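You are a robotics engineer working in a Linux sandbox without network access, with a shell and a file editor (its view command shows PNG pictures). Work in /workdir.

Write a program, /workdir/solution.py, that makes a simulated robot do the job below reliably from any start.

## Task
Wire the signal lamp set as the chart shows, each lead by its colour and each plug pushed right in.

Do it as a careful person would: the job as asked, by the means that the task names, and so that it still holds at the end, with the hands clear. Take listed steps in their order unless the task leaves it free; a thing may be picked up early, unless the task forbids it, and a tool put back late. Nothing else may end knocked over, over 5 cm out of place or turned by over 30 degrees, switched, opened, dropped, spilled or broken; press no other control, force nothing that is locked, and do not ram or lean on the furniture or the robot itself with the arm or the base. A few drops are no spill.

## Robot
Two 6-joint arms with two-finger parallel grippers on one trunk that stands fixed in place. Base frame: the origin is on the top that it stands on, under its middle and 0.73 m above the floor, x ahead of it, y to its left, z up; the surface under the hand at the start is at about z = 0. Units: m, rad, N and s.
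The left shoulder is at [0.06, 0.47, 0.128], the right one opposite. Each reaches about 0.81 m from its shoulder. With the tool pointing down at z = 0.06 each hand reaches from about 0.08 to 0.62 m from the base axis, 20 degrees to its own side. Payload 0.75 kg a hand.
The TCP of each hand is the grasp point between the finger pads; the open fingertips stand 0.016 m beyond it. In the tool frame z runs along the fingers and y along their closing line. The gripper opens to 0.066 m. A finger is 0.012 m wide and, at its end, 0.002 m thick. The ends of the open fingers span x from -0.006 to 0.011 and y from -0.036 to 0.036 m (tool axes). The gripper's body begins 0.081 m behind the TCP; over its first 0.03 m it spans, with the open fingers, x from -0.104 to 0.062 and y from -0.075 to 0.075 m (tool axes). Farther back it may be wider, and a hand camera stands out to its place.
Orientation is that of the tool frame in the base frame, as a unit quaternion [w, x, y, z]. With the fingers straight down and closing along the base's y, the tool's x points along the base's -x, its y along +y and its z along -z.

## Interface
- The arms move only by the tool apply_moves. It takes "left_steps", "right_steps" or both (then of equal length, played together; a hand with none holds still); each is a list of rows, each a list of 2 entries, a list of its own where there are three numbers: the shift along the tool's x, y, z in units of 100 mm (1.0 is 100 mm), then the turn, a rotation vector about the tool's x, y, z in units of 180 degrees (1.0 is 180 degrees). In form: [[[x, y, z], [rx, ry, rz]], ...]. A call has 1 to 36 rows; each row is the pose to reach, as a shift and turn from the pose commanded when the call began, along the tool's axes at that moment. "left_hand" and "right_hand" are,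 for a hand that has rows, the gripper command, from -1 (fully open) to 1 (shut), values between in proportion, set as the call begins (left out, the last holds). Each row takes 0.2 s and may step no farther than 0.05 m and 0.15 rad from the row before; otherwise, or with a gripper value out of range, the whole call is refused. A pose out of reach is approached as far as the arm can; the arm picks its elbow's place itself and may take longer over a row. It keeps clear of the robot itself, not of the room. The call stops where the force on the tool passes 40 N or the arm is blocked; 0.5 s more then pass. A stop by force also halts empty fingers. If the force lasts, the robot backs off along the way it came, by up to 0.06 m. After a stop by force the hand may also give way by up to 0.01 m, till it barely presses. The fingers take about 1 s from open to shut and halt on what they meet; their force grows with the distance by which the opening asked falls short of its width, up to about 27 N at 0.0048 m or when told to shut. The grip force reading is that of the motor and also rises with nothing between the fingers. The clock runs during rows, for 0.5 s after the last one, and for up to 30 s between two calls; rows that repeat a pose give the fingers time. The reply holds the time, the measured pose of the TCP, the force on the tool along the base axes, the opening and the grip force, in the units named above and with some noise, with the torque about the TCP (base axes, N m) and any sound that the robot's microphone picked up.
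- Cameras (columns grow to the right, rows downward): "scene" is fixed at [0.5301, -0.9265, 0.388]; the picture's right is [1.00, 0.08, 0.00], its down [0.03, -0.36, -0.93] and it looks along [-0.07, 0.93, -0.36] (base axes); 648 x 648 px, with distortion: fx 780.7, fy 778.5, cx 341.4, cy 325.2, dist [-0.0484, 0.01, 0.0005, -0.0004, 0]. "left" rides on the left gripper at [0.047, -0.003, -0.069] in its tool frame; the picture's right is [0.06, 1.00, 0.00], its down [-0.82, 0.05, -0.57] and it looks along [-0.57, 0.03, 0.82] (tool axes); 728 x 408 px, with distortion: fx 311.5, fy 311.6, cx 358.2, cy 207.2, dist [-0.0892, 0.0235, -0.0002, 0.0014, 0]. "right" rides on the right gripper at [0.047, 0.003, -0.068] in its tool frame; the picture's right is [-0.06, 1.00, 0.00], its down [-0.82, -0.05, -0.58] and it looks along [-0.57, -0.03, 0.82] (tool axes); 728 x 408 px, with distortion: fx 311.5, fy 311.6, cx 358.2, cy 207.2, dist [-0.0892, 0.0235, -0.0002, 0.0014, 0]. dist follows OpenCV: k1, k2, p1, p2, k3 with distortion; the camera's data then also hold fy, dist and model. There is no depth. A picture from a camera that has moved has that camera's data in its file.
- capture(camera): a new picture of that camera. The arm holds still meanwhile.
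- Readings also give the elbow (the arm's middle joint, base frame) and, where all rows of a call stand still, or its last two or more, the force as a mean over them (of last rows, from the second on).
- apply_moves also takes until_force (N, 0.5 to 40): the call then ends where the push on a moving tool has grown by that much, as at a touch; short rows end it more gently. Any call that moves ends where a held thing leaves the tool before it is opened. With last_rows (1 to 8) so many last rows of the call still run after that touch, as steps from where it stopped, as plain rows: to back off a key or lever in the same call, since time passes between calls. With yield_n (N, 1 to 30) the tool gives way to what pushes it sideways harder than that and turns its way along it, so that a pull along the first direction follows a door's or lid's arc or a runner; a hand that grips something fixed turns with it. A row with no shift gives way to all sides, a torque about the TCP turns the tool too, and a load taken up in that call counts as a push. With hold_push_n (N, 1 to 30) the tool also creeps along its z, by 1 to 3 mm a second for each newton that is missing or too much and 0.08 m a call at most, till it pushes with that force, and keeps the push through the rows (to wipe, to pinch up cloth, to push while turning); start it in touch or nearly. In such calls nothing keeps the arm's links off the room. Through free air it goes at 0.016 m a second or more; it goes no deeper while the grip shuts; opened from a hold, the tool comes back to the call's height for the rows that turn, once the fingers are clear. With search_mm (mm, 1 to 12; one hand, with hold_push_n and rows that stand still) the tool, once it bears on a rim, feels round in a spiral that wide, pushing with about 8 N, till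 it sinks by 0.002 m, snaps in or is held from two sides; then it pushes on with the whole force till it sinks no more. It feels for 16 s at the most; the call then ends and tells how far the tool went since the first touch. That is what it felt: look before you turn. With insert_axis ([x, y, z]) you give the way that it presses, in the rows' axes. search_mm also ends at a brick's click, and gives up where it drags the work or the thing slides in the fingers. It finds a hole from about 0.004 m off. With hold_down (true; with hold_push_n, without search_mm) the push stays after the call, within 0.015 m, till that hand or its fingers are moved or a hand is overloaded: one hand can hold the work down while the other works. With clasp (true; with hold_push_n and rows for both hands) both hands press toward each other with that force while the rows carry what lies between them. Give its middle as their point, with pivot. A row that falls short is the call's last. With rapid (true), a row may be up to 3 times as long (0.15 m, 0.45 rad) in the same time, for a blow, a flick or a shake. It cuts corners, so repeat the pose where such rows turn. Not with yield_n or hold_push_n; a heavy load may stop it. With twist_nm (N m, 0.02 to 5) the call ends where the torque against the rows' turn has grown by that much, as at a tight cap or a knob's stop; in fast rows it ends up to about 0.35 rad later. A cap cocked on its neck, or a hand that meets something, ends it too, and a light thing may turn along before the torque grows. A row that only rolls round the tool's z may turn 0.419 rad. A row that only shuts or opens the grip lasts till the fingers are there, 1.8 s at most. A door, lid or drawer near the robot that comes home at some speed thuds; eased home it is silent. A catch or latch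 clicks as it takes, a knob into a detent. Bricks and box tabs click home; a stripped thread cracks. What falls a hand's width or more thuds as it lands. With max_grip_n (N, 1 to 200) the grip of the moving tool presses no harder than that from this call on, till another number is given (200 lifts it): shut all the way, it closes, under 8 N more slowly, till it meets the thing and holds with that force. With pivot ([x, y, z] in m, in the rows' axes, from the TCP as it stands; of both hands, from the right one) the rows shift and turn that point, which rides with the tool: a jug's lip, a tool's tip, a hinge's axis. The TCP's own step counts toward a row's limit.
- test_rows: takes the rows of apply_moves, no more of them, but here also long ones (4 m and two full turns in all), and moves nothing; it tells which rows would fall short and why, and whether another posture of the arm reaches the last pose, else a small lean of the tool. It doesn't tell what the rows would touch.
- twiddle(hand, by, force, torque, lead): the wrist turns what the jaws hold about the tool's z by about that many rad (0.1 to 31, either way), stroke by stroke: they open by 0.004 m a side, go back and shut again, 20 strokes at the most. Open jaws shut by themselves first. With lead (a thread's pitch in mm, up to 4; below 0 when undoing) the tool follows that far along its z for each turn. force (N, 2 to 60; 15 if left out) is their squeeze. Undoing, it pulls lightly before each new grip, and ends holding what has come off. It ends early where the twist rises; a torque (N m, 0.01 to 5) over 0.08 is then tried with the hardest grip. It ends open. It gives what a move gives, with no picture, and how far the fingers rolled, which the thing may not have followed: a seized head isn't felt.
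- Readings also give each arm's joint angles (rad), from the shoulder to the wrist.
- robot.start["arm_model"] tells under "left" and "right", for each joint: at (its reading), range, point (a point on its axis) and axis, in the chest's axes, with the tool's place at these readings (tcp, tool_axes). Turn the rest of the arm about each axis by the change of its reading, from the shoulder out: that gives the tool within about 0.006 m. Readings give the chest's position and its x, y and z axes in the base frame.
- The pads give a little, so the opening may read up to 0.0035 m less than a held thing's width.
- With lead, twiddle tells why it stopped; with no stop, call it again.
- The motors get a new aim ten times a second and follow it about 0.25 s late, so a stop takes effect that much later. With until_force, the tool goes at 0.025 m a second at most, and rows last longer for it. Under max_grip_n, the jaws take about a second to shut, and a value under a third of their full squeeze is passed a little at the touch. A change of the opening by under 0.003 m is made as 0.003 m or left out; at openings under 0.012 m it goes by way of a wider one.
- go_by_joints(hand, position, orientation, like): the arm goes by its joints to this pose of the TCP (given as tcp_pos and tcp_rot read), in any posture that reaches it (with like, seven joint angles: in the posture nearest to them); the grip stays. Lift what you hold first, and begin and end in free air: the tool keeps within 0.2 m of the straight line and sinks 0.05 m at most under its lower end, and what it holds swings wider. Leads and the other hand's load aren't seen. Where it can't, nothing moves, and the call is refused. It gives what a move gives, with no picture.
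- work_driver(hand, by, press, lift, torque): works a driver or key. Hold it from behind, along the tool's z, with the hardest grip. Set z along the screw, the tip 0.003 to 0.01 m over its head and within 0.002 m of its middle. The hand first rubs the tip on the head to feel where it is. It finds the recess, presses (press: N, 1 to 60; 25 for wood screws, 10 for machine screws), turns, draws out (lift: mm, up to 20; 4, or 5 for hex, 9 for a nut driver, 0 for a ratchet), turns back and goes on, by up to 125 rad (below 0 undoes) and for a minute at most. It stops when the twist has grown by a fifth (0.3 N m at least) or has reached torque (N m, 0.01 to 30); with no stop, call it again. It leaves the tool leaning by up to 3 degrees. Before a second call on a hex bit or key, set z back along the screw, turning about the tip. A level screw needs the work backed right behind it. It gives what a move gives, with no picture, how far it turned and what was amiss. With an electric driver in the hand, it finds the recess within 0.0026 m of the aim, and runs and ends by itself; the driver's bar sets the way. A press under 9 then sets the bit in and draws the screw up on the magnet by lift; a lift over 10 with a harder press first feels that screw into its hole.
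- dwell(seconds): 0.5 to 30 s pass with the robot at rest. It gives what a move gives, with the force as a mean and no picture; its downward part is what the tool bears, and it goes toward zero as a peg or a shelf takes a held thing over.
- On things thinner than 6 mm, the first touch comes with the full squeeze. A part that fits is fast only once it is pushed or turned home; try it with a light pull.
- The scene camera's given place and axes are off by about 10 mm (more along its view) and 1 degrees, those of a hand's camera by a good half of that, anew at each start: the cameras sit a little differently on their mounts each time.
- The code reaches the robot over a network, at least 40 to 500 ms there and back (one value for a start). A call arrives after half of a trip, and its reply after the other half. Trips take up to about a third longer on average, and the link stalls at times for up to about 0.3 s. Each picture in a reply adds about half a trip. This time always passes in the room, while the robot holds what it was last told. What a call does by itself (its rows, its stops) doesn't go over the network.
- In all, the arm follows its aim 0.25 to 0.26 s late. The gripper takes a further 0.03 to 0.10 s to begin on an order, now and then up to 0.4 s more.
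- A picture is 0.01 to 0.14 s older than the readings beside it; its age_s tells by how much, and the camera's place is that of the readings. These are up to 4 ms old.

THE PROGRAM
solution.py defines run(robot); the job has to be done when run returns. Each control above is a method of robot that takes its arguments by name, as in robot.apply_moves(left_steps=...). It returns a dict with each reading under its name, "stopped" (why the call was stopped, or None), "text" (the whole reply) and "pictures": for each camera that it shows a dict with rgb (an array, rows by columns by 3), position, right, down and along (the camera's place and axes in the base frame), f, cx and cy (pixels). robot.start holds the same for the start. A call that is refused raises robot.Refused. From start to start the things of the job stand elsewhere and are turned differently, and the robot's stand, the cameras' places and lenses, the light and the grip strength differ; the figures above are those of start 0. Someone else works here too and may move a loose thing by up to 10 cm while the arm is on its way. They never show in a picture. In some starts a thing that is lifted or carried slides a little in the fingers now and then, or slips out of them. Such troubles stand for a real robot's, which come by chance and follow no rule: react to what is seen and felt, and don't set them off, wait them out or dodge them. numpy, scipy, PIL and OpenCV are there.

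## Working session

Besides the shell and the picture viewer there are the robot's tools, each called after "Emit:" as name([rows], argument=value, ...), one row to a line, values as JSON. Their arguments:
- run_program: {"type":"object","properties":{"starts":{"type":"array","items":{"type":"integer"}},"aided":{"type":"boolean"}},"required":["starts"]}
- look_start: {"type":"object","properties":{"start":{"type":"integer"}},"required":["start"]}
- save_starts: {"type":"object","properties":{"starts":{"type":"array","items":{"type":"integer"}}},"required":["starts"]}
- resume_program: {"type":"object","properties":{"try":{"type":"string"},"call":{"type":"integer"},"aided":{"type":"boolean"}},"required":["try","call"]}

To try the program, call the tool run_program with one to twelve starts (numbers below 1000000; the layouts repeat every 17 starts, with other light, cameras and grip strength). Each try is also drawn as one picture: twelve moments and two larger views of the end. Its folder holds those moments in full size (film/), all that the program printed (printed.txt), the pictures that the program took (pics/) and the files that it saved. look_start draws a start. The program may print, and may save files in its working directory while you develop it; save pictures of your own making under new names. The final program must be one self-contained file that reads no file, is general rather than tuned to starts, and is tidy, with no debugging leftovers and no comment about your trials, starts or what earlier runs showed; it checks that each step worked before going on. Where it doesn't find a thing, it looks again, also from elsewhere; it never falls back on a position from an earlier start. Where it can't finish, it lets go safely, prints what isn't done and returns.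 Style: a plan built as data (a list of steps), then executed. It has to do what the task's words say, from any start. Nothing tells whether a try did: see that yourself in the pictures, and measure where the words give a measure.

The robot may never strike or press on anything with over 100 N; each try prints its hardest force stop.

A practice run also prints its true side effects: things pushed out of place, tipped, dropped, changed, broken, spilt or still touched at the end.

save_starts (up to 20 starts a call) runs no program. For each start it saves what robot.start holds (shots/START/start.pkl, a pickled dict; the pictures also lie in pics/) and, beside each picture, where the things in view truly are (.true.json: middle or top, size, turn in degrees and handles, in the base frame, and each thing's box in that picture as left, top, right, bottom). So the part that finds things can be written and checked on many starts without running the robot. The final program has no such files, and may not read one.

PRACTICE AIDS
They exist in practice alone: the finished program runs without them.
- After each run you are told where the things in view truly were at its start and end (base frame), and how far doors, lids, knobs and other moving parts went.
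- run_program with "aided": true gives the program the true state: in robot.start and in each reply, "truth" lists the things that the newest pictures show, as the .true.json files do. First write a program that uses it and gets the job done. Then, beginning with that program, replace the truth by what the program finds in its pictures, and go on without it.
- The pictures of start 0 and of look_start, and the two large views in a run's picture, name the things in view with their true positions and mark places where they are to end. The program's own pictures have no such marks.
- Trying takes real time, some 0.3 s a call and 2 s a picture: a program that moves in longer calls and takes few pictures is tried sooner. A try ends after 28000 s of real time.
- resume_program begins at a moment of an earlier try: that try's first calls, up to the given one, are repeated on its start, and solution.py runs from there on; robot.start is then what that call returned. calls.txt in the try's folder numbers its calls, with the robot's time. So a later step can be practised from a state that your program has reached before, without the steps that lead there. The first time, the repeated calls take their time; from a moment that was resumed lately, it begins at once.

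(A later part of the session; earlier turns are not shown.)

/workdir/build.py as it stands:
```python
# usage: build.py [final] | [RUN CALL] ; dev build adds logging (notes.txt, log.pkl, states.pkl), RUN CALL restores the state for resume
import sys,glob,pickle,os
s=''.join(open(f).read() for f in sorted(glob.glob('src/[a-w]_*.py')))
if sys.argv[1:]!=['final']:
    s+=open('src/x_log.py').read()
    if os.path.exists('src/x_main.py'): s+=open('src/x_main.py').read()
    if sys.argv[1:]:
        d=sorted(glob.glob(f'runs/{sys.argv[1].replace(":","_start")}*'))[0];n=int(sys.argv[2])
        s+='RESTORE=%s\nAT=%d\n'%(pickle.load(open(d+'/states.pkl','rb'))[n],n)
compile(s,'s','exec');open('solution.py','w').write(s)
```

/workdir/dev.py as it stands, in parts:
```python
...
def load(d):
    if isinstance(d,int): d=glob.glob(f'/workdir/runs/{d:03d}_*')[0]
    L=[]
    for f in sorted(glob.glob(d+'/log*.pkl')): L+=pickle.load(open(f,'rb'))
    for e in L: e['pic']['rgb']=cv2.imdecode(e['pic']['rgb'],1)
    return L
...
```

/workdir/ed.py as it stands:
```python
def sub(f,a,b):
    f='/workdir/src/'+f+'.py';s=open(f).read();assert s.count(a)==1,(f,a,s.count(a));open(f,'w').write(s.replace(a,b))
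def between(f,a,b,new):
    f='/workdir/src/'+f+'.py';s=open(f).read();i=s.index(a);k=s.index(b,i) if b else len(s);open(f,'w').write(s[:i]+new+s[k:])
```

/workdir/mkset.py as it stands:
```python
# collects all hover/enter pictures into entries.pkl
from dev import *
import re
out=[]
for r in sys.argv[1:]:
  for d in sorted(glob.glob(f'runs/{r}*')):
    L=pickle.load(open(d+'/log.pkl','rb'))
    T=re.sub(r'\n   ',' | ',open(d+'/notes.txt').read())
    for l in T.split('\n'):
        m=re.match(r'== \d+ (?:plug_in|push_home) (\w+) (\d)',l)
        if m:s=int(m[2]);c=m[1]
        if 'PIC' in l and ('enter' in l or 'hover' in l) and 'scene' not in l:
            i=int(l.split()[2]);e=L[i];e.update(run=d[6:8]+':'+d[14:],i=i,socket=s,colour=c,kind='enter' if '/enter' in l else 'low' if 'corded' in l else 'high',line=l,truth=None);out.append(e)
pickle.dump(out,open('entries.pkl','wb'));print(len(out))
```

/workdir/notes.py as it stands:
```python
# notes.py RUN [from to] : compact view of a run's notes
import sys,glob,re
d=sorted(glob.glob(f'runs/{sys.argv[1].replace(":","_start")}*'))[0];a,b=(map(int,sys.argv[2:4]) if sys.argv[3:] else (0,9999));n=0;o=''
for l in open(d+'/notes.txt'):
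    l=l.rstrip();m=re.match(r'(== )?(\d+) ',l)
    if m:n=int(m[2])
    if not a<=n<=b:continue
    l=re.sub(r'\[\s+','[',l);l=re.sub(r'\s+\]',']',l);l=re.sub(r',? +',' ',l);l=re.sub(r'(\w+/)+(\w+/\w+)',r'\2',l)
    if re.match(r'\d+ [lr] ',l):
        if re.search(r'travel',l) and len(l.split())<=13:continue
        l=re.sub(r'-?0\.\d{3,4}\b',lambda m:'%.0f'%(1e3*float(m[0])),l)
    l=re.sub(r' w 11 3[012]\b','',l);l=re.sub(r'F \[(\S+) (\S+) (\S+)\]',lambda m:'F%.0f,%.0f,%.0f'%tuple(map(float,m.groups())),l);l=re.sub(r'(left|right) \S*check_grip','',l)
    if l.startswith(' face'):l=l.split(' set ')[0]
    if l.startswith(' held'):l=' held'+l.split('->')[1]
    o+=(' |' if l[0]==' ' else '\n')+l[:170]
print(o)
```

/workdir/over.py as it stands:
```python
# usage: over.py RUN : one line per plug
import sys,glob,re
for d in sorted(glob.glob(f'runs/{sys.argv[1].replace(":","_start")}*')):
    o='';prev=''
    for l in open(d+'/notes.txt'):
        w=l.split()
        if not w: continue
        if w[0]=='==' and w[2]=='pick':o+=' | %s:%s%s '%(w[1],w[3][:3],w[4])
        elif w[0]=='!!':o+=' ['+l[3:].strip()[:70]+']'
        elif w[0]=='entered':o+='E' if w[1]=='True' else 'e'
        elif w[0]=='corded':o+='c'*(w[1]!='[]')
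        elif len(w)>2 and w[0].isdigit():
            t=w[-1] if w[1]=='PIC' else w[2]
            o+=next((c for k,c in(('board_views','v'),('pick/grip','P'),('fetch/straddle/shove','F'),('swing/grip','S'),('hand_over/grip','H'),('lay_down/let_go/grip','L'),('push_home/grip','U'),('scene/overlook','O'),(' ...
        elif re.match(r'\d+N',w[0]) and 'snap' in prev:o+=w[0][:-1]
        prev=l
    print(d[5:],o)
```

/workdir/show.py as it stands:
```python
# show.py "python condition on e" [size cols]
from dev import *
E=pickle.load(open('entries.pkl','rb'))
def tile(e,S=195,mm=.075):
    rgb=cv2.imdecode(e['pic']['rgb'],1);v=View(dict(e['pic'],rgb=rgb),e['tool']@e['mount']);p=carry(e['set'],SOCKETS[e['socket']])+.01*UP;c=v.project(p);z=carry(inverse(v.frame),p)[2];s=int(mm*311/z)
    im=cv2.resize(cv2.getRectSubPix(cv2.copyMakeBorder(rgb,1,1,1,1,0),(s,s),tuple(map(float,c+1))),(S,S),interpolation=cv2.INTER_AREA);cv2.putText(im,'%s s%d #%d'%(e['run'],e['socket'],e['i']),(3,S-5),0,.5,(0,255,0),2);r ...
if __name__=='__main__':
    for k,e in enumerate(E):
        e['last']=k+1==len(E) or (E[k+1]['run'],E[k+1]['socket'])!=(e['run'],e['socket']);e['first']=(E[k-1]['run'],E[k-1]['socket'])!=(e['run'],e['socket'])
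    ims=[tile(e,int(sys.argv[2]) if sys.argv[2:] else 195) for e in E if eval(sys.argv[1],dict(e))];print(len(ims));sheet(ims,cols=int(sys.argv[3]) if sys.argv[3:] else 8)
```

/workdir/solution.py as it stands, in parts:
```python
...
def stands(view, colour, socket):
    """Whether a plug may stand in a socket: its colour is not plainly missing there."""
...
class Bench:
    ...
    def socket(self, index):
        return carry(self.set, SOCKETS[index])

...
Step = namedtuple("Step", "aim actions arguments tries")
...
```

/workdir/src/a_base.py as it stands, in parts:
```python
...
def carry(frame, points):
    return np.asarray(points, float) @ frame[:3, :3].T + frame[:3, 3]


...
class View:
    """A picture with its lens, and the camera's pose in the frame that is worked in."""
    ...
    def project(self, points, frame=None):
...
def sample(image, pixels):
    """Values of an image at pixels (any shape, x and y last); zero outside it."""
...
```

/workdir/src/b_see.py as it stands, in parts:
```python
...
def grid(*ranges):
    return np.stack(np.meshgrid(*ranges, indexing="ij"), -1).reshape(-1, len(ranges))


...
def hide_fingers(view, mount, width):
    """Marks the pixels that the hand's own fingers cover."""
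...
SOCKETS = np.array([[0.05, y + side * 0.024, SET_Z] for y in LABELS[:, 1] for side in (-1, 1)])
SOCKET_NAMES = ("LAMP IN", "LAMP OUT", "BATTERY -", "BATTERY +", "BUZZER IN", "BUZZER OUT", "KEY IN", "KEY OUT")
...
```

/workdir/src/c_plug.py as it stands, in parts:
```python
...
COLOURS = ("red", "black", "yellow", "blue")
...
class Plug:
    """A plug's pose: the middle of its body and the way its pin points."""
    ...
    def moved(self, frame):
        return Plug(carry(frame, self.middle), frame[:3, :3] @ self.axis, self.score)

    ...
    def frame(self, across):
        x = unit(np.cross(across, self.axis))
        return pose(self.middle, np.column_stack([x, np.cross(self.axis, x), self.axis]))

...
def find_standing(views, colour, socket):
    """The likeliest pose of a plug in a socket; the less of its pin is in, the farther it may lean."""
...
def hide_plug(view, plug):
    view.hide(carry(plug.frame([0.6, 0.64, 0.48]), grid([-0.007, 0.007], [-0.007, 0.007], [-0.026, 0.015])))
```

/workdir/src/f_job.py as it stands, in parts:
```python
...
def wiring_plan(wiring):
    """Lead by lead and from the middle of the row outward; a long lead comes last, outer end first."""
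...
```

```bash
cd /workdir; cat > t_lean3.py <<'E'
from dev import *
from multiprocessing import Pool
def one(d):
    R=[]
    for i,e in enumerate(pickle.load(open(d+'/log.pkl','rb'))):
        if e['cam']=='scene' or not e['tag'].endswith(('hover','return_to')) or i%2:continue
        v=View(dict(e['pic'],rgb=cv2.imdecode(e['pic']['rgb'],1)),e['tool']@e['mount']);hide_fingers(v,e['mount'],e['width'])
        if e['held']:hide_plug(v,Plug(*e['held']).moved(e['tool']))
        for k,c in e['filled'].items():
            p=carry(e['set'],SOCKETS[k])
            if sample(v.clear,v.project(p+grid([0],[0],[0,.015,.03]))).min()<.5 or np.linalg.norm(p-v.frame[:3,3])>.18: continue
            s=find_standing([v],c,p);R.append((c,round(s.score,2),d[5:],i,k))
    return R
R=sum(Pool(4).map(one,sorted(glob.glob('runs/044_*')+glob.glob('runs/040_*')+glob.glob('runs/048_*'))),[])
for c in COLOURS:
    s=[r[1] for r in R if r[0]==c]
    if s:print(c,len(s),np.percentile(s,[0,1,5,25,50]).round(2))
print(sorted(R,key=lambda r:r[1])[:6])
E
time OMP_NUM_THREADS=1 python t_lean3.py
```

```text
red 76 [0.5  0.52 0.53 0.67 0.71]
black 18 [0.45 0.45 0.45 0.57 0.66]
yellow 57 [0.67 0.68 0.71 0.78 0.79]
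blue 1 [0.86 0.86 0.86 0.86 0.86]
[('black', np.float64(0.45), '040_start127', 92, 2), ('black', np.float64(0.45), '040_start127', 94, 2), ('black', np.float64(0.49), '040_start127', 96, 2), ('red', np.float64(0.5), '044_start132', 96, 3), ('black', np.float64(0.52), '040_start127', 98, 2), ('red', np.float64(0.52), '040_start150', 98, 6)]
real	0m15.086s
user	0m18.299s
sys	0m3.582s
```

```bash
cd /workdir && python - <<'E'
import sys;sys.path.insert(0,'/workdir')
from ed import sub
sub('f_job','if seen.score < 0.45 and not all(stands(view, colour, bench.socket(socket)) for view in views):','if seen.score < 0.38:')
E
python build.py 052:969024 615 && echo "MOST=12;UNTIL=6;RESTORE['job']['home'].add(7)" >> solution.py
```

```text
(no output)
```

Emit:
resume_program(try="052_start969024", call=615, aided=true)

```text
start 969024: the program ran to its end; ended at 1229 s after 54 calls; force stops 0; side effects: none; picture: runs/056_start969024/film.png
truly, at the start (base frame, m): red lead middle [0.477, -0.214, 0.012]; red plug middle [0.595, -0.222, 0.015], turned 100.0 degrees; red plug middle [0.585, -0.167, 0.015], turned 100.0 degrees; yellow lead middle [0.388, 0.42, 0.012]; yellow plug middle [0.506, 0.412, 0.015], turned 100.0 degrees; yellow plug middle [0.497, 0.467, 0.015], turned 100.0 degrees; blue lead middle [0.52, -0.318, 0.012]; blue plug middle [0.638, -0.327, 0.015], turned 100.0 degrees; blue plug middle [0.628, -0.272, 0.015], turned 100.0 degrees; black lead middle [0.382, 0.307, 0.012]; black plug middle [0.5, 0.299, 0.015], turned 100.0 degrees; black plug middle [0.491, 0.354, 0.015], turned 100.0 degrees; wiring chart middle [0.164, 0.09, 0.133], turned 102.0 degrees; signal lamp set middle [0.423, 0.046, 0.049], turned 100.0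 degrees; signal project board middle [0.507, 0.06, 0.005], turned 100.0 degrees
truly, at the end (base frame, m): red lead middle [0.487, 0.068, 0.055]; red plug middle [0.451, 0.175, 0.049], turned 175.0 degrees; red plug middle [0.476, 0.029, 0.049], turned -7.0 degrees; yellow lead middle [0.495, 0.135, 0.056]; yellow plug middle [0.468, 0.079, 0.049], turned -128.0 degrees; yellow plug middle [0.443, 0.223, 0.049], turned -21.0 degrees; blue lead middle [0.49, 0.019, 0.072]; blue plug middle [0.46, 0.126, 0.049], turned -51.0 degrees; blue plug middle [0.501, -0.115, 0.049], turned -24.0 degrees; black lead middle [0.433, -0.055, 0.12]; black plug middle [0.485, -0.018, 0.049], turned 171.0 degrees; black plug middle [0.493, -0.067, 0.049], turned 84.0 degrees; signal lamp set middle [0.423, 0.046, 0.049], turned 100.0 degrees; signal project board middle [0.507, 0.06, 0.005], turned 100.0 degrees; wiring chart middle [0.164, 0.09, 0.133], turned 102.0 degrees
624 Trying to push the red plug in KEY IN right in: the fingers have come down on something
634 Trying to push the red plug in KEY IN right in: the fingers missed the standing plug
646 Trying to push the red plug in KEY IN right in: the plug slipped from the fingers
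                                               ^^^^^^^^^^^^^^^^^^^
<run_path>.Abort: done

home {0, 1, 2, 3, 4, 5, 6, 7} filled 8 pics 11
```

```bash
cd /workdir && python over.py 056; python build.py
```

```text
056_start969024  | 617:red6 RR [the fingers have come down on something]RR [the fingers missed the standing plug]RR [the plug slipped from the fingers]v | 651:red6 RR25
```

```bash
cd /workdir && cp -r src snap/src057
```

```text
(no output)
```

Emit:
run_program(starts=[170,171,173,174,176,177,178,180,182,184,186,194])

```text
start 170: the program ran to its end; ended at 973 s after 465 calls; force stops 0; side effects: none; picture: runs/057_start170/film.png
truly, at the start (base frame, m): red lead middle [0.368, -0.309, 0.012]; red plug middle [0.477, -0.355, 0.015], turned 81.0 degrees; red plug middle [0.486, -0.3, 0.015], turned 81.0 degrees; yellow lead middle [0.492, 0.32, 0.012]; yellow plug middle [0.601, 0.273, 0.015], turned 81.0 degrees; yellow plug middle [0.61, 0.329, 0.015], turned 81.0 degrees; blue lead middle [0.375, -0.421, 0.012]; blue plug middle [0.484, -0.468, 0.015], turned 81.0 degrees; blue plug middle [0.493, -0.412, 0.015], turned 81.0 degrees; black lead middle [0.449, 0.215, 0.012]; black plug middle [0.558, 0.169, 0.015], turned 81.0 degrees; black plug middle [0.567, 0.224, 0.015], turned 81.0 degrees; signal lamp set middle [0.403, -0.046, 0.049], turned 81.0 degrees; wiring chart middle [0.16, -0.028, 0.133], turned 81.0 degrees; signal project board middle [0.487, -0.06, 0.005], turned 81.0 degrees
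truly, at the end (base frame, m): red lead middle [0.489, -0.002, 0.057]; red plug middle [0.471, 0.068, 0.049], turned -136.0 degrees; red plug middle [0.448, -0.078, 0.049], turned -28.0 degrees; yellow lead middle [0.504, 0.029, 0.054]; yellow plug middle [0.455, -0.029, 0.049], turned -149.0 degrees; yellow plug middle [0.479, 0.115, 0.049], turned -127.0 degrees; blue lead middle [0.452, -0.078, 0.07]; blue plug middle [0.463, 0.019, 0.049], turned 112.0 degrees; blue plug middle [0.424, -0.222, 0.049], turned -26.0 degrees; black lead middle [0.44, -0.09, 0.083]; black plug middle [0.44, -0.126, 0.049], turned 154.0 degrees; black plug middle [0.432, -0.175, 0.049], turned 146.0 degrees; signal lamp set middle [0.402, -0.046, 0.049], turned 81.0 degrees; signal project board middle [0.486, -0.06, 0.005], turned 81.0 degrees
All plugs are in and have snapped home.
home {0, 1, 2, 3, 4, 5, 6, 7} filled 8 pics 107

start 171: the program ran to its end; ended at 840 s after 427 calls; force stops 0; side effects: none; picture: runs/057_start171/film.png
truly, at the start (base frame, m): red lead middle [0.382, -0.283, 0.012]; red plug middle [0.493, -0.322, 0.015], turned 84.0 degrees; red plug middle [0.499, -0.267, 0.015], turned 84.0 degrees; yellow lead middle [0.468, 0.352, 0.012]; yellow plug middle [0.579, 0.312, 0.015], turned 84.0 degrees; yellow plug middle [0.585, 0.368, 0.015], turned 84.0 degrees; blue lead middle [0.395, -0.395, 0.012]; blue plug middle [0.507, -0.434, 0.015], turned 84.0 degrees; blue plug middle [0.512, -0.379, 0.015], turned 84.0 degrees; black lead middle [0.432, 0.245, 0.012]; black plug middle [0.543, 0.205, 0.015], turned 84.0 degrees; black plug middle [0.549, 0.261, 0.015], turned 84.0 degrees; wiring chart middle [0.158, -0.084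, 0.133], turned 86.0 degrees; signal lamp set middle [0.401, -0.018, 0.049], turned 84.0 degrees; signal project board middle [0.485, -0.027, 0.005], turned 84.0 degrees
truly, at the end (base frame, m): red lead middle [0.45, 0.016, 0.063]; red plug middle [0.463, 0.099, 0.049], turned -139.0 degrees; red plug middle [0.447, -0.048, 0.049], turned -25.0 degrees; yellow lead middle [0.486, 0.055, 0.06]; yellow plug middle [0.453, 0.001, 0.049], turned -144.0 degrees; yellow plug middle [0.468, 0.147, 0.049], turned -41.0 degrees; blue lead middle [0.44, -0.064, 0.074]; blue plug middle [0.457, 0.049, 0.049], turned -112.0 degrees; blue plug middle [0.432, -0.194, 0.049], turned -33.0 degrees; black lead middle [0.388, -0.101, 0.127]; black plug middle [0.442, -0.096, 0.049], turned 160.0 degrees; black plug middle [0.437, -0.146, 0.049], turned -167.0 degrees; signal lamp set middle [0.4, -0.018, 0.049], turned 84.0 degrees; wiring chart middle [0.158, -0.084, 0.133], turned 86.0 degrees
All plugs are in and have snapped home.
home {0, 1, 2, 3, 4, 5, 6, 7} filled 8 pics 98

start 173: the program ran to its end; ended at 1010 s after 443 calls; force stops 0; side effects: none; picture: runs/057_start173/film.png
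truly, at the start (base frame, m): red lead middle [0.482, -0.221, 0.012]; red plug middle [0.6, -0.233, 0.015], turned 98.0 degrees; red plug middle [0.592, -0.177, 0.015], turned 98.0 degrees; yellow lead middle [0.411, 0.415, 0.012]; yellow plug middle [0.529, 0.404, 0.015], turned 98.0 degrees; yellow plug middle [0.521, 0.459, 0.015], turned 98.0 degrees; blue lead middle [0.522, -0.327, 0.012]; blue plug middle [0.64, -0.338, 0.015], turned 98.0 degrees; blue plug middle [0.632, -0.283, 0.015], turned 98.0 degrees; black lead middle [0.402, 0.303, 0.012]; black plug middle [0.52, 0.291, 0.015], turned 98.0 degrees; black plug middle [0.512, 0.346, 0.015], turned 98.0 degrees; wiring chart middle [0.17, 0.117, 0.133], turned 91.0 degrees; signal lamp set middle [0.436, 0.04, 0.049], turned 98.0 degrees; signal project board middle [0.52, 0.052, 0.005], turned 98.0 degrees
truly, at the end (base frame, m): red lead middle [0.482, 0.068, 0.062]; red plug middle [0.468, 0.169, 0.049], turned 22.0 degrees; red plug middle [0.489, 0.022, 0.049], turned -17.0 degrees; yellow lead middle [0.504, 0.132, 0.061]; yellow plug middle [0.482, 0.072, 0.049], turned -128.0 degrees; yellow plug middle [0.461, 0.216, 0.049], turned -18.0 degrees; blue lead middle [0.493, -0.002, 0.073]; blue plug middle [0.474, 0.12, 0.049], turned -64.0 degrees; blue plug middle [0.51, -0.122, 0.049], turned -19.0 degrees; black lead middle [0.483, 0.005, 0.082]; black plug middle [0.496, -0.025, 0.049], turned 170.0 degrees; black plug middle [0.503, -0.075, 0.049], turned 167.0 degrees; wiring chart middle [0.17, 0.117, 0.133], turned 91.0 degrees; signal lamp set middle [0.436, 0.04, 0.049], turned 98.0 degrees; signal project board middle [0.52, 0.052, 0.005], turned 98.0 degrees
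All plugs are in and have snapped home.
home {0, 1, 2, 3, 4, 5, 6, 7} filled 8 pics 99

start 174: the program ran to its end; ended at 903 s after 419 calls; force stops 0; side effects: none; picture: runs/057_start174/film.png
truly, at the start (base frame, m): red lead middle [0.428, -0.241, 0.012]; red plug middle [0.543, -0.269, 0.015], turned 90.0 degrees; red plug middle [0.543, -0.213, 0.015], turned 90.0 degrees; yellow lead middle [0.446, 0.399, 0.012]; yellow plug middle [0.561, 0.372, 0.015], turned 90.0 degrees; yellow plug middle [0.561, 0.427, 0.015], turned 90.0 degrees; blue lead middle [0.453, -0.351, 0.012]; blue plug middle [0.568, -0.378, 0.015], turned 90.0 degrees; blue plug middle [0.568, -0.323, 0.015], turned 90.0 degrees; black lead middle [0.421, 0.289, 0.012]; black plug middle [0.536, 0.261, 0.015], turned 90.0 degrees; black plug middle [0.536, 0.317, 0.015], turned 90.0 degrees; signal lamp set middle [0.419, 0.024, 0.049], turned 90.0 degrees; wiring chart middle [0.161, 0.072, 0.133], turned 88.0 degrees; signal project board middle [0.504, 0.024, 0.005], turned 90.0 degrees
truly, at the end (base frame, m): red lead middle [0.497, 0.081, 0.056]; red plug middle [0.468, 0.147, 0.049], turned -131.0 degrees; red plug middle [0.469, -0.001, 0.049], turned -20.0 degrees; yellow lead middle [0.5, 0.107, 0.061]; yellow plug middle [0.468, 0.05, 0.051], turned -140.0 degrees; yellow plug middle [0.468, 0.195, 0.049], turned -34.0 degrees; blue lead middle [0.485, -0.027, 0.056]; blue plug middle [0.468, 0.097, 0.049], turned -108.0 degrees; blue plug middle [0.469, -0.147, 0.049], turned -30.0 degrees; black lead middle [0.463, -0.016, 0.077]; black plug middle [0.469, -0.049, 0.049], turned 148.0 degrees; black plug middle [0.469, -0.099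, 0.049], turned 126.0 degrees; signal lamp set middle [0.418, 0.024, 0.049], turned 90.0 degrees; wiring chart middle [0.161, 0.072, 0.133], turned 88.0 degrees
All plugs are in and have snapped home.
home {0, 1, 2, 3, 4, 5, 6, 7} filled 8 pics 94

start 176: the program ran to its end; ended at 993 s after 437 calls; force stops 0; side effects: none; picture: runs/057_start176/film.png
truly, at the start (base frame, m): red lead middle [0.419, -0.321, 0.012]; red plug middle [0.532, -0.357, 0.015], turned 86.0 degrees; red plug middle [0.536, -0.301, 0.015], turned 86.0 degrees; yellow lead middle [0.483, 0.316, 0.012]; yellow plug middle [0.596, 0.281, 0.015], turned 86.0 degrees; yellow plug middle [0.6, 0.336, 0.015], turned 86.0 degrees; blue lead middle [0.436, -0.432, 0.012]; blue plug middle [0.549, -0.468, 0.015], turned 86.0 degrees; blue plug middle [0.553, -0.412, 0.015], turned 86.0 degrees; black lead middle [0.451, 0.208, 0.012]; black plug middle [0.563, 0.172, 0.015], turned 86.0 degrees; black plug middle [0.567, 0.228, 0.015], turned 86.0 degrees; wiring chart middle [0.176, -0.018, 0.133], turned 90.0 degrees; signal lamp set middle [0.429, -0.056, 0.049], turned 86.0 degrees; signal project board middle [0.514, -0.062, 0.005], turned 86.0 degrees
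truly, at the end (base frame, m): red lead middle [0.505, 0.009, 0.054]; red plug middle [0.487, 0.064, 0.049], turned -139.0 degrees; red plug middle [0.477, -0.084, 0.049], turned -24.0 degrees; yellow lead middle [0.513, 0.023, 0.061]; yellow plug middle [0.48, -0.034, 0.049], turned -144.0 degrees; yellow plug middle [0.49, 0.112, 0.049], turned -37.0 degrees; blue lead middle [0.48, -0.097, 0.071]; blue plug middle [0.483, 0.014, 0.049], turned -121.0 degrees; blue plug middle [0.467, -0.23, 0.049], turned -35.0 degrees; black lead middle [0.461, -0.099, 0.088]; black plug middle [0.473, -0.132, 0.049], turned 159.0 degrees; black plug middle [0.47, -0.182, 0.049], turned 112.0 degrees; signal lamp set middle [0.429, -0.056, 0.049], turned 86.0 degrees; signal project board middle [0.514, -0.062, 0.005], turned 86.0 degrees
All plugs are in and have snapped home.
home {0, 1, 2, 3, 4, 5, 6, 7} filled 8 pics 98

start 177: the program ran to its end; ended at 1017 s after 442 calls; force stops 0; side effects: none; picture: runs/057_start177/film.png
truly, at the start (base frame, m): red lead middle [0.477, -0.214, 0.012]; red plug middle [0.595, -0.222, 0.015], turned 100.0 degrees; red plug middle [0.585, -0.167, 0.015], turned 100.0 degrees; yellow lead middle [0.388, 0.42, 0.012]; yellow plug middle [0.506, 0.412, 0.015], turned 100.0 degrees; yellow plug middle [0.497, 0.467, 0.015], turned 100.0 degrees; blue lead middle [0.52, -0.318, 0.012]; blue plug middle [0.638, -0.326, 0.015], turned 100.0 degrees; blue plug middle [0.628, -0.271, 0.015], turned 100.0 degrees; black lead middle [0.382, 0.307, 0.012]; black plug middle [0.5, 0.299, 0.015], turned 100.0 degrees; black plug middle [0.491, 0.354, 0.015], turned 100.0 degrees; wiring chart middle [0.164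, 0.09, 0.133], turned 102.0 degrees; signal lamp set middle [0.423, 0.046, 0.049], turned 100.0 degrees; signal project board middle [0.507, 0.06, 0.005], turned 100.0 degrees
truly, at the end (base frame, m): red lead middle [0.476, 0.077, 0.06]; red plug middle [0.451, 0.175, 0.049], turned 19.0 degrees; red plug middle [0.476, 0.029, 0.049], turned -8.0 degrees; yellow lead middle [0.48, 0.139, 0.06]; yellow plug middle [0.468, 0.079, 0.049], turned -132.0 degrees; yellow plug middle [0.443, 0.223, 0.049], turned -74.0 degrees; blue lead middle [0.486, 0.012, 0.066]; blue plug middle [0.46, 0.126, 0.049], turned -107.0 degrees; blue plug middle [0.501, -0.115, 0.049], turned -22.0 degrees; black lead middle [0.477, 0.02, 0.075]; black plug middle [0.484, -0.018, 0.049], turned 141.0 degrees; black plug middle [0.493, -0.067, 0.049], turned 156.0 degrees; signal lamp set middle [0.423, 0.046, 0.049], turned 100.0 degrees; signal project board middle [0.507, 0.06, 0.005], turned 100.0 degrees; wiring chart middle [0.164, 0.09, 0.133], turned 102.0 degrees
All plugs are in and have snapped home.
home {0, 1, 2, 3, 4, 5, 6, 7} filled 8 pics 107

start 178: the program ran to its end; ended at 977 s after 477 calls; force stops 0; side effects: none; picture: runs/057_start178/film.png
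truly, at the start (base frame, m): red lead middle [0.374, -0.273, 0.012]; red plug middle [0.481, -0.324, 0.015], turned 78.0 degrees; red plug middle [0.493, -0.269, 0.015], turned 78.0 degrees; yellow lead middle [0.527, 0.349, 0.012]; yellow plug middle [0.634, 0.298, 0.015], turned 78.0 degrees; yellow plug middle [0.646, 0.352, 0.015], turned 78.0 degrees; blue lead middle [0.376, -0.385, 0.012]; blue plug middle [0.482, -0.437, 0.015], turned 78.0 degrees; blue plug middle [0.494, -0.382, 0.015], turned 78.0 degrees; black lead middle [0.48, 0.247, 0.012]; black plug middle [0.587, 0.195, 0.015], turned 78.0 degrees; black plug middle [0.598, 0.25, 0.015], turned 78.0 degrees; signal lamp set middle [0.421, -0.012, 0.049], turned 78.0 degrees; wiring chart middle [0.178, 0.059, 0.133], turned 79.0 degrees; signal project board middle [0.504, -0.03, 0.005], turned 78.0 degrees
truly, at the end (base frame, m): red lead middle [0.495, 0.039, 0.061]; red plug middle [0.495, 0.099, 0.049], turned 169.0 degrees; red plug middle [0.464, -0.046, 0.049], turned -33.0 degrees; yellow lead middle [0.508, 0.061, 0.061]; yellow plug middle [0.475, 0.003, 0.051], turned -159.0 degrees; yellow plug middle [0.504, 0.146, 0.049], turned -89.0 degrees; blue lead middle [0.464, -0.065, 0.074]; blue plug middle [0.484, 0.05, 0.049], turned -129.0 degrees; blue plug middle [0.434, -0.189, 0.049], turned -39.0 degrees; black lead middle [0.46, -0.064, 0.077]; black plug middle [0.454, -0.093, 0.049], turned 149.0 degrees; black plug middle [0.444, -0.142, 0.049], turned 146.0 degrees
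All plugs are in and have snapped home.
home {0, 1, 2, 3, 4, 5, 6, 7} filled 8 pics 113

start 180: the program ran to its end; ended at 883 s after 450 calls; force stops 0; side effects: none; picture: runs/057_start180/film.png
truly, at the start (base frame, m): red lead middle [0.46, -0.314, 0.012]; red plug middle [0.575, -0.341, 0.015], turned 90.0 degrees; red plug middle [0.575, -0.285, 0.015], turned 90.0 degrees; yellow lead middle [0.476, 0.326, 0.012]; yellow plug middle [0.591, 0.299, 0.015], turned 90.0 degrees; yellow plug middle [0.591, 0.355, 0.015], turned 90.0 degrees; blue lead middle [0.486, -0.424, 0.012]; blue plug middle [0.601, -0.451, 0.015], turned 90.0 degrees; blue plug middle [0.601, -0.395, 0.015], turned 90.0 degrees; black lead middle [0.452, 0.216, 0.012]; black plug middle [0.567, 0.189, 0.015], turned 90.0 degrees; black plug middle [0.567, 0.245, 0.015], turned 90.0 degrees; wiring chart middle [0.179, -0.038, 0.133], turned 87.0 degrees; signal lamp set middle [0.45, -0.049, 0.049], turned 90.0 degrees; signal project board middle [0.535, -0.048, 0.005], turned 90.0 degrees
truly, at the end (base frame, m): red lead middle [0.487, -0.018, 0.067]; red plug middle [0.499, 0.075, 0.049], turned -115.0 degrees; red plug middle [0.5, -0.073, 0.049], turned -23.0 degrees; yellow lead middle [0.517, 0.031, 0.063]; yellow plug middle [0.499, -0.024, 0.052], turned -121.0 degrees; yellow plug middle [0.498, 0.123, 0.049], turned -86.0 degrees; blue lead middle [0.503, -0.099, 0.076]; blue plug middle [0.499, 0.025, 0.049], turned -108.0 degrees; blue plug middle [0.5, -0.22, 0.049], turned -30.0 degrees; black lead middle [0.491, -0.09, 0.081]; black plug middle [0.5, -0.122, 0.049], turned 163.0 degrees; black plug middle [0.5, -0.171, 0.049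], turned 93.0 degrees; signal lamp set middle [0.449, -0.049, 0.049], turned 90.0 degrees; signal project board middle [0.535, -0.048, 0.005], turned 90.0 degrees
All plugs are in and have snapped home.
home {0, 1, 2, 3, 4, 5, 6, 7} filled 8 pics 104

start 182: the program ran to its end; ended at 1151 s after 595 calls; force stops 0; side effects: none; picture: runs/057_start182/film.png
truly, at the start (base frame, m): red lead middle [0.389, -0.29, 0.012]; red plug middle [0.499, -0.334, 0.015], turned 82.0 degrees; red plug middle [0.506, -0.279, 0.015], turned 82.0 degrees; yellow lead middle [0.497, 0.341, 0.012]; yellow plug middle [0.607, 0.297, 0.015], turned 82.0 degrees; yellow plug middle [0.615, 0.352, 0.015], turned 82.0 degrees; blue lead middle [0.398, -0.403, 0.012]; blue plug middle [0.508, -0.447, 0.015], turned 82.0 degrees; blue plug middle [0.516, -0.391, 0.015], turned 82.0 degrees; black lead middle [0.457, 0.235, 0.012]; black plug middle [0.567, 0.191, 0.015], turned 82.0 degrees; black plug middle [0.575, 0.247, 0.015], turned 82.0 degrees; wiring chart middle [0.188, 0.08, 0.133], turned 79.0 degrees; signal lamp set middle [0.417, -0.027, 0.049], turned 82.0 degrees; signal project board middle [0.501, -0.039, 0.005], turned 82.0 degrees
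truly, at the end (base frame, m): red lead middle [0.46, 0.0, 0.064]; red plug middle [0.484, 0.088, 0.049], turned -136.0 degrees; red plug middle [0.463, -0.058, 0.049], turned -22.0 degrees; yellow lead middle [0.449, 0.069, 0.073]; yellow plug middle [0.47, -0.009, 0.049], turned 104.0 degrees; yellow plug middle [0.49, 0.136, 0.049], turned -42.0 degrees; blue lead middle [0.489, -0.06, 0.06]; blue plug middle [0.477, 0.039, 0.049], turned 51.0 degrees; blue plug middle [0.443, -0.203, 0.049], turned -42.0 degrees; black lead middle [0.448, -0.076, 0.079]; black plug middle [0.456, -0.106, 0.049], turned 158.0 degrees; black plug middle [0.449, -0.156, 0.049], turned 90.0 degrees; wiring chart middle [0.187, 0.08, 0.133], turned 79.0 degrees; signal lamp set middle [0.417, -0.027, 0.049], turned 82.0 degrees; signal project board middle [0.501, -0.039, 0.005], turned 82.0 degrees
433 Trying to put a blue plug into BUZZER OUT: the left hand was stopped: out of reach
452 Trying to put a blue plug into BUZZER OUT: the left hand was stopped: out of reach
461 Trying to put a blue plug into BUZZER OUT: the left hand was stopped: out of reach
479 Trying to put a blue plug into BUZZER OUT: the set is out of sight
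All plugs are in and have snapped home.
home {0, 1, 2, 3, 4, 5, 6, 7} filled 8 pics 140

start 184: the program ran to its end; ended at 911 s after 440 calls; force stops 0; side effects: none; picture: runs/057_start184/film.png
truly, at the start (base frame, m): red lead middle [0.427, -0.287, 0.012]; red plug middle [0.54, -0.321, 0.015], turned 87.0 degrees; red plug middle [0.543, -0.265, 0.015], turned 87.0 degrees; yellow lead middle [0.48, 0.351, 0.012]; yellow plug middle [0.594, 0.317, 0.015], turned 87.0 degrees; yellow plug middle [0.597, 0.373, 0.015], turned 87.0 degrees; blue lead middle [0.445, -0.398, 0.012]; blue plug middle [0.559, -0.432, 0.015], turned 87.0 degrees; blue plug middle [0.562, -0.376, 0.015], turned 87.0 degrees; black lead middle [0.45, 0.242, 0.012]; black plug middle [0.563, 0.208, 0.015], turned 87.0 degrees; black plug middle [0.566, 0.264, 0.015], turned 87.0 degrees; wiring chart middle [0.189, -0.049, 0.133], turned 89.0 degrees; signal lamp set middle [0.432, -0.022, 0.049], turned 87.0 degrees; signal project board middle [0.517, -0.027, 0.005], turned 87.0 degrees
truly, at the end (base frame, m): red lead middle [0.506, 0.047, 0.054]; red plug middle [0.488, 0.098, 0.049], turned -137.0 degrees; red plug middle [0.481, -0.05, 0.049], turned -22.0 degrees; yellow lead middle [0.504, 0.054, 0.078]; yellow plug middle [0.483, 0.0, 0.049], turned -144.0 degrees; yellow plug middle [0.491, 0.146, 0.049], turned -27.0 degrees; blue lead middle [0.491, -0.08, 0.07]; blue plug middle [0.485, 0.048, 0.049], turned -113.0 degrees; blue plug middle [0.473, -0.195, 0.049], turned -32.0 degrees; black lead middle [0.483, -0.062, 0.085]; black plug middle [0.478, -0.098, 0.049], turned 144.0 degrees; black plug middle [0.475, -0.147,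 0.049], turned 113.0 degrees; signal lamp set middle [0.432, -0.022, 0.049], turned 87.0 degrees
All plugs are in and have snapped home.
home {0, 1, 2, 3, 4, 5, 6, 7} filled 8 pics 100

start 186: the program ran to its end; ended at 924 s after 434 calls; force stops 0; side effects: none; picture: runs/057_start186/film.png
truly, at the start (base frame, m): red lead middle [0.431, -0.283, 0.012]; red plug middle [0.547, -0.303, 0.015], turned 94.0 degrees; red plug middle [0.543, -0.247, 0.015], turned 94.0 degrees; yellow lead middle [0.405, 0.357, 0.012]; yellow plug middle [0.522, 0.337, 0.015], turned 94.0 degrees; yellow plug middle [0.518, 0.393, 0.015], turned 94.0 degrees; blue lead middle [0.463, -0.391, 0.012]; blue plug middle [0.58, -0.411, 0.015], turned 94.0 degrees; blue plug middle [0.576, -0.355, 0.015], turned 94.0 degrees; black lead middle [0.388, 0.245, 0.012]; black plug middle [0.505, 0.225, 0.015], turned 94.0 degrees; black plug middle [0.501, 0.281, 0.015], turned 94.0 degrees; wiring chart middle [0.18, 0.005, 0.133], turned 95.0 degrees; signal lamp set middle [0.403, -0.019, 0.049], turned 94.0 degrees; signal project board middle [0.488, -0.013, 0.005], turned 94.0 degrees
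truly, at the end (base frame, m): red lead middle [0.468, 0.047, 0.052]; red plug middle [0.444, 0.107, 0.049], turned -125.0 degrees; red plug middle [0.454, -0.04, 0.049], turned -12.0 degrees; yellow lead middle [0.476, 0.067, 0.06]; yellow plug middle [0.451, 0.009, 0.049], turned -130.0 degrees; yellow plug middle [0.44, 0.155, 0.049], turned -29.0 degrees; blue lead middle [0.458, -0.057, 0.077]; blue plug middle [0.447, 0.058, 0.049], turned -62.0 degrees; blue plug middle [0.465, -0.186, 0.049], turned -25.0 degrees; black lead middle [0.44, -0.058, 0.089]; black plug middle [0.458, -0.088, 0.049], turned 175.0 degrees; black plug middle [0.461, -0.138, 0.049], turned 165.0 degrees; signal lamp set middle [0.403, -0.019, 0.049], turned 94.0 degrees
All plugs are in and have snapped home.
home {0, 1, 2, 3, 4, 5, 6, 7} filled 8 pics 98

start 194: the program ran to its end; ended at 1018 s after 496 calls; force stops 0; side effects: none; picture: runs/057_start194/film.png
truly, at the start (base frame, m): red lead middle [0.477, -0.214, 0.012]; red plug middle [0.595, -0.222, 0.015], turned 100.0 degrees; red plug middle [0.585, -0.167, 0.015], turned 100.0 degrees; yellow lead middle [0.388, 0.42, 0.012]; yellow plug middle [0.506, 0.412, 0.015], turned 100.0 degrees; yellow plug middle [0.497, 0.467, 0.015], turned 100.0 degrees; blue lead middle [0.52, -0.318, 0.012]; blue plug middle [0.638, -0.326, 0.015], turned 100.0 degrees; blue plug middle [0.628, -0.271, 0.015], turned 100.0 degrees; black lead middle [0.382, 0.307, 0.012]; black plug middle [0.5, 0.299, 0.015], turned 100.0 degrees; black plug middle [0.491, 0.354, 0.015], turned 100.0 degrees; wiring chart middle [0.164, 0.09, 0.133], turned 102.0 degrees; signal lamp set middle [0.423, 0.046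, 0.049], turned 100.0 degrees; signal project board middle [0.507, 0.06, 0.005], turned 100.0 degrees
truly, at the end (base frame, m): red lead middle [0.472, 0.078, 0.063]; red plug middle [0.451, 0.176, 0.049], turned 19.0 degrees; red plug middle [0.476, 0.03, 0.049], turned -8.0 degrees; yellow lead middle [0.493, 0.136, 0.057]; yellow plug middle [0.468, 0.079, 0.049], turned -128.0 degrees; yellow plug middle [0.443, 0.223, 0.049], turned -18.0 degrees; blue lead middle [0.501, 0.007, 0.059]; blue plug middle [0.46, 0.126, 0.049], turned -97.0 degrees; blue plug middle [0.501, -0.114, 0.049], turned -21.0 degrees; black lead middle [0.512, -0.018, 0.054]; black plug middle [0.484, -0.017, 0.049], turned 158.0 degrees; black plug middle [0.493, -0.067, 0.049], turned -56.0 degrees; signal lamp set middle [0.423, 0.046, 0.049], turned 100.0 degrees; signal project board middle [0.507, 0.06, 0.005], turned 100.0 degrees; wiring chart middle [0.164, 0.09, 0.133], turned 102.0 degrees
All plugs are in and have snapped home.
home {0, 1, 2, 3, 4, 5, 6, 7} filled 8 pics 113
```

```bash
cd /workdir && python build.py final && cp solution.py snap/final057.py; python over.py 057 | sed 's/|[^|]*red3/| red3/' | cut -c1-200; python mkset.py 044 045 048 052 057 && python show.py "socket==4 and run in('57:174','57:178','57:180')" 220 7
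```

```text
057_start170  | red3 vPSE20 | 72:red6 vPHE13 | 122:bla2 vPHE20 | 174:bla1 vPHE13 | 224:yel4 vPScccccE13 | 288:yel7 vPL | 305:yel7 vPSE23 | 359:blu0 vPSeE13 | 420:blu5 vPSE11v
057_start171  | red3 vPScE20 | 78:red6 vPHE17 | 128:bla2 vPHE13 | 173:bla1 vPHE13 | 223:yel4 vPSeE11 | 277:yel7 vPSE13 | 320:blu0 vPSE11 | 364:blu5 vPHE27v
057_start173  | red3 vPSScE20 | 92:red6 vPHE11 | 134:bla2 vPHE11 | 180:bla1 vPHE17 | 231:yel4 vPSE17 | 284:yel7 vPSE20 | 334:blu0 vPSE13 | 384:blu5 vPHE25v
057_start174  | red3 vPSE17 | 75:red6 vPHE17 | 126:bla2 vPHE13 | 174:bla1 vPHE13 | 218:yel4 vPSE23 | 271:yel7 vPSE13 | 314:blu0 vPSE17 | 365:blu5 vPHE20v
057_start176  | red3 vPSSE20 | 83:red6 vPHE17 | 133:bla2 vPHE11 | 177:bla1 vPHE13 | 225:yel4 vPSE25 | 281:yel7 vPSeE13 | 341:blu0 vPSE11 | 384:blu5 vPHE17v
057_start177  | red3 vPScE11 | 72:red6 vPHE13 | 116:bla2 vPHE13 | 161:bla1 vvPHE30 | 226:yel4 vPScccccE13 | 291:yel7 vPSE17 | 341:blu0 vPSeE13 | 396:blu5 vPHE11v
057_start178  | red3 vPSE17 | 72:red6 vPHE13 | 119:bla2 vPHE20 | 175:bla1 vvPHE20 | 230:yel4 vPScccccE23 | 304:yel7 vPSE17 | 354:blu0 vPSE20 | 407:blu5 vPHcccccE11vRR
057_start180  | red3 vPScE13 | 71:red6 vPHE11 | 115:bla2 vPHE17 | 167:bla1 vPHE17 | 218:yel4 vPSScE13 | 277:yel7 vPSE27 | 331:blu0 vPSE13 | 381:blu5 vPHccE27v
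057_start182  | red3 vPSScE17 | 89:red6 vPHE23 | 142:bla2 vPHE13 | 187:bla1 vPHE13 | 233:yel4 vPHcccccE23 | 307:yel7 vPSSE13 | 360:blu0 vPSE13 | 405:blu5 vPH [the left hand was stopped: out of reach] 
057_start184  | red3 vPSE17 | 73:red6 vPHE20 | 125:bla2 vPHE13 | 170:bla1 vPHeE20 | 234:yel4 vPScE11 | 283:yel7 vPSE13 | 325:blu0 vPSE13 | 375:blu5 vPHeE17v
057_start186  | red3 vPSE20 | 73:red6 vPHHHE13 | 131:bla2 vPHE13 | 182:bla1 vvvPHE13 | 230:yel4 vPSE27 | 287:yel7 vPSE17 | 337:blu0 vPSE11 | 381:blu5 vPHE13v
057_start194  | red3 vPSScE9 | 79:red6 vPHE13 | 124:bla2 vPHE20 | 178:bla1 vvPHHHL | 217:bla1 vPSE23 | 273:yel4 vPSccE11 | 328:yel7 vPSE20 | 379:blu0 vPSSE13 | 440:blu5 vPHE23v
896
19
```

View /workdir/v/a.png

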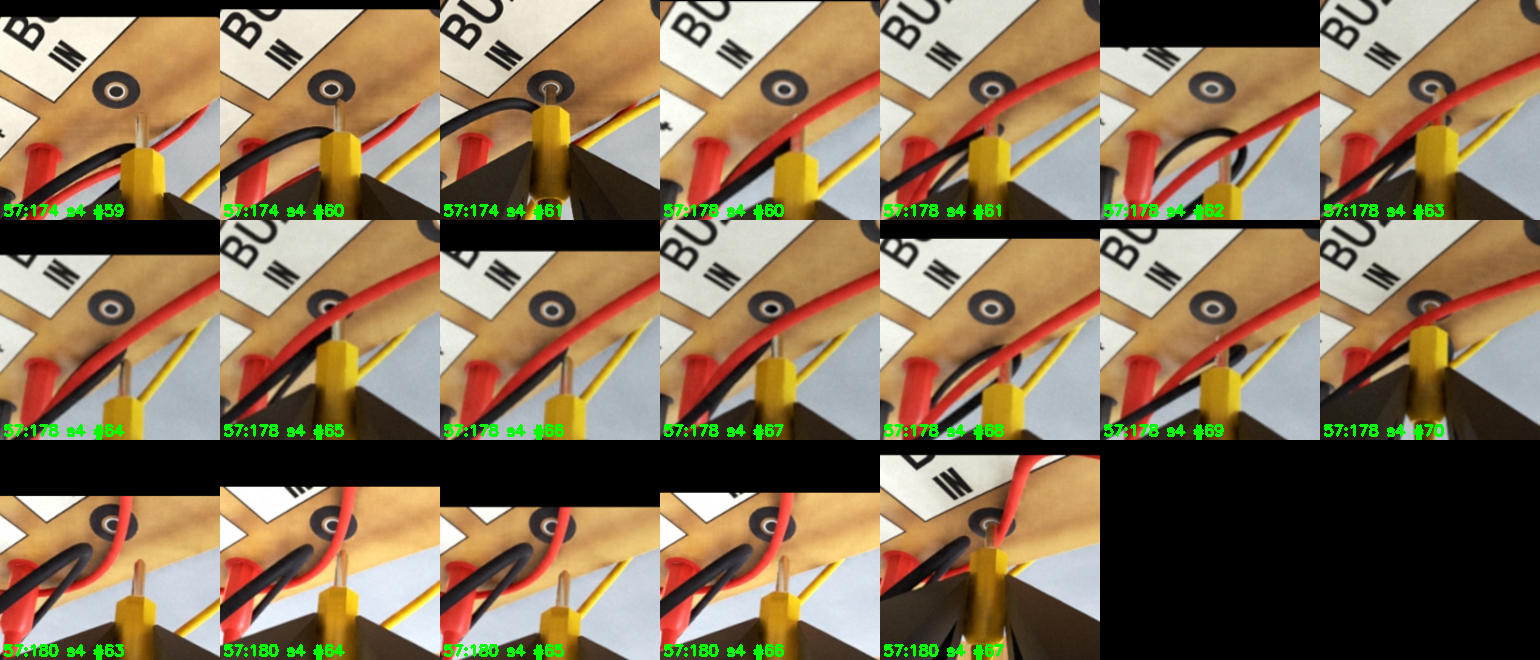

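```bash
cd /workdir; for f in runs/057_*/notes.txt; do grep -A3 -m1 "pick yellow 7" $f | grep -m1 "yellow \[" | tr -d '\n'; done; echo; python notes.py 057:182 428 481 | grep -E "out of reach|!!|==" | cut -c1-220
python - <<'E'
import sys;sys.path.insert(0,'/workdir')
from ed import between
between('f_job','def wiring_plan','    return plan +','''def wiring_plan(wiring):
    """Fills sockets before cords come to hang over them.

    Leads that span a few sockets go first, from the middle of the row outward; then those that span none;
    last a long one, outer end first.
    """
    def turn_for(socket):
        length = np.ptp([other for other, colour in enumerate(wiring) if colour == wiring[socket]])
        return length > 4, length == 1, abs(socket - 3.5) * (-1 if length > 4 else 1)

    plan = []
    for socket in sorted(range(len(wiring)), key=turn_for):
        colour, name = wiring[socket], SOCKET_NAMES[socket]
        plan += [Step(f"put a {colour} plug into {name}", ["pick", "make_upright", "plug_in"], (colour, socket), 5),
                 Step(f"push the {colour} plug in {name} right in", ["push_home"], (colour, socket), 3)]
''')
E
python -c "
from dev import *
print([s.arguments for s in wiring_plan('blue black black red yellow blue red yellow'.split())][::2])"
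```

```text
    yellow [147 191  16] h67 s0.94    yellow [154 280  14] h74 s0.79    yellow [154 293  17] h80 s0.91    yellow [152 291  17] h78 s0.92    yellow [156 278  15] h75 s0.99    yellow [150 269  15] h79 s0.97    yellow [154 258  16] h56 s0.74    yellow [151 267  15] h70 s1.00    yellow [123 287  16] h71 s0.98    yellow [133 254  16] h60 s0.93    yellow [159 280  16] h79 s0.99    yellow [125 240  16] h78 s0.94
== 428 plug_in blue 5
433 l plug_in/hover 13 [479 0.05 98] F-2,3,-0 w 11 29 left hand out of reach approached as far as the arm can: row 11 (row 11: the arm is stretched; short by 4 m and 52 r
!! the left hand was stopped: out of reach
== 433 recover
== 435 pick blue 5
== 435 make_upright blue 5
452 l swing/bear_down 6 [577 72 50] F-3,-0,3 w 12 10 left hand out of reach approached as far as the arm can: row 6 (row 6: the arm is stretched; short by 0.0 m and 35 ra
!! the left hand was stopped: out of reach
== 452 recover
== 454 pick blue 5
== 454 make_upright blue 5
461 l swing/bear_down 6 [598 29 57] F-3,1,6 w 12 10 left hand out of reach approached as far as the arm can: row 5 (row 5: joint 2 at its end (1 is at the shoulder); shor
!! the left hand was stopped: out of reach
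== 461 recover
== 463 pick blue 5
== 463 make_upright blue 5
== 473 plug_in blue 5
!! the set is out of sight
== 479 recover
== 481 pick blue 5
[('red', 3), ('yellow', 4), ('red', 6), ('yellow', 7), ('black', 2), ('black', 1), ('blue', 0), ('blue', 5), ()]
```

```bash
cd /workdir && python notes.py 057:182 420 480 | cut -c1-150 | grep -v "recover\|let_go" | head -44; python - <<'E'
import pickle,numpy as np
for m in pickle.load(open('/workdir/runs/057_start182/moves.pkl','rb')):
    if m['n'] in (430,431,433,449,450,451,452,460,461):print(m['n'],np.degrees(m['reply']['left_joint angles']).round())
E
```

```text
420 l make_upright/hand_over 27 [561 37 137] F-5,4,0 w 45 0
421 PIC 102 left make_upright/hand_over
422 l make_upright/hand_over 5 [570 16 124] F-5,5,0 w 45 0
423 l settle/shift 7 [576 9 121] F-7,5,-1 w 45 0 | off [1.6 0. 0.3]
424 l hand_over/grip 1 [576 7 123] F-0,1,2 w 11 29
426 r hand_over/back_away 27 [558 -328 181] F7,1,-0 w 0.04 0
427 r park/travel 30 [403 -420 219] F5,1,1 w 0.04 0
428 PIC 103  | held 39.2@30 d3.8 s1.00 | grip None tilt 35 tip [173.6 36.7 80.8]
== 428 plug_in blue 5
429 PIC 104 scene plug_in/scene
430 l plug_in/bring 24 [557 32 104] F-4,5,-1 w 11 29
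431 l plug_in/hover 11 [478 52 105] F5,-4,-1 w 11 29
432 PIC 105 left plug_in/hover | held 35.7@2 d2.6 s0.72 | face 55/14 [-0.7 0. 1.1]
433 l plug_in/hover 13 [479 0.05 98] F-2,3,-0 w 11 29 left hand out of reach approached as far as the arm can: row 11 (row 11: the arm is stretched; s
!! the left hand was stopped: out of reach
== 435 pick blue 5
== 435 make_upright blue 5
436 l swing/travel 10 [545 117 85] F-7,5,-1
437 l make_upright/swing 6 [547 120 57] F10,-8,0 w 11 29
438 l swing/bear_down 8 [549 119 55] F8,-6,6 w 12 10
439 l swing/bear_down 6 [0.55 0.12 53] F6,-6,5 w 12 10
440 l swing/bear_down 6 [551 121 50] F6,-5,4 w 12 10
441 PIC 106 left make_upright/swing | held 37.8@45 d7.4 s0.78
442 l swing/bear_down 6 [551 121 50] F3,-3,4 w 12 10
443 l swing/grip 1 [551 121 50] F3,-3,7 w 11 29
444 l make_upright/swing 5 [548 122 95] F0,-1,-3 w 11 28
445 PIC 107  | held 39.6@67 d5.2 s1.00 | grip None tilt 36 tip [88.9 168.9 56.3]
446 l swing/travel 24 [582 77 91] F-3,1,2 w 11 29
447 l make_upright/swing 6 [577 77 69] F-3,1,6
448 l swing/bear_down 8 [578 78 68] F2,-0,6 w 12 11
449 l swing/bear_down 6 [576 77 60] F-7,1,3 w 12 10
450 l swing/bear_down 6 [576 73 57] F-6,1,3 w 12 10
451 PIC 108 left make_upright/swing | held 38.7@58 d5.2 s0.90
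452 l swing/bear_down 6 [577 72 50] F-3,-0,3 w 12 10 left hand out of reach approached as far as the arm can: row 6 (row 6: the arm is stretched; shor
!! the left hand was stopped: out of reach
== 454 pick blue 5
== 454 make_upright blue 5
455 l swing/travel 16 [602 42 87] F1,-0,2 w 12 10
456 l make_upright/swing 6 [599 40 58] F-4,4,3 w 12 11
457 l swing/bear_down 8 [599 40 59] F-5,4,6 w 12 9
458 l swing/bear_down 6 [599 35 58] F-4,2,4 w 12 10
459 l swing/bear_down 6 [599 31 57] F-6,2,5 w 12 10
460 PIC 109 left make_upright/swing | held 36.6@43 d5.4 s0.91
430 [43. 51.  0. 38. -7. 64. 19.]
431 [ 48.  32.   0.  72. -12.  49.  28.]
433 [ 45.  60.   0.  16.   1. 100.  19.]
449 [ 27.  46.   0.  65.  57.  46. -80.]
450 [ 30.  50.   0.  51.  34.  56. -58.]
452 [ 32.  67.   0.  15.  17.  82. -42.]
461 [ 35.  67.   0.  16.  15.  68. -26.]
```

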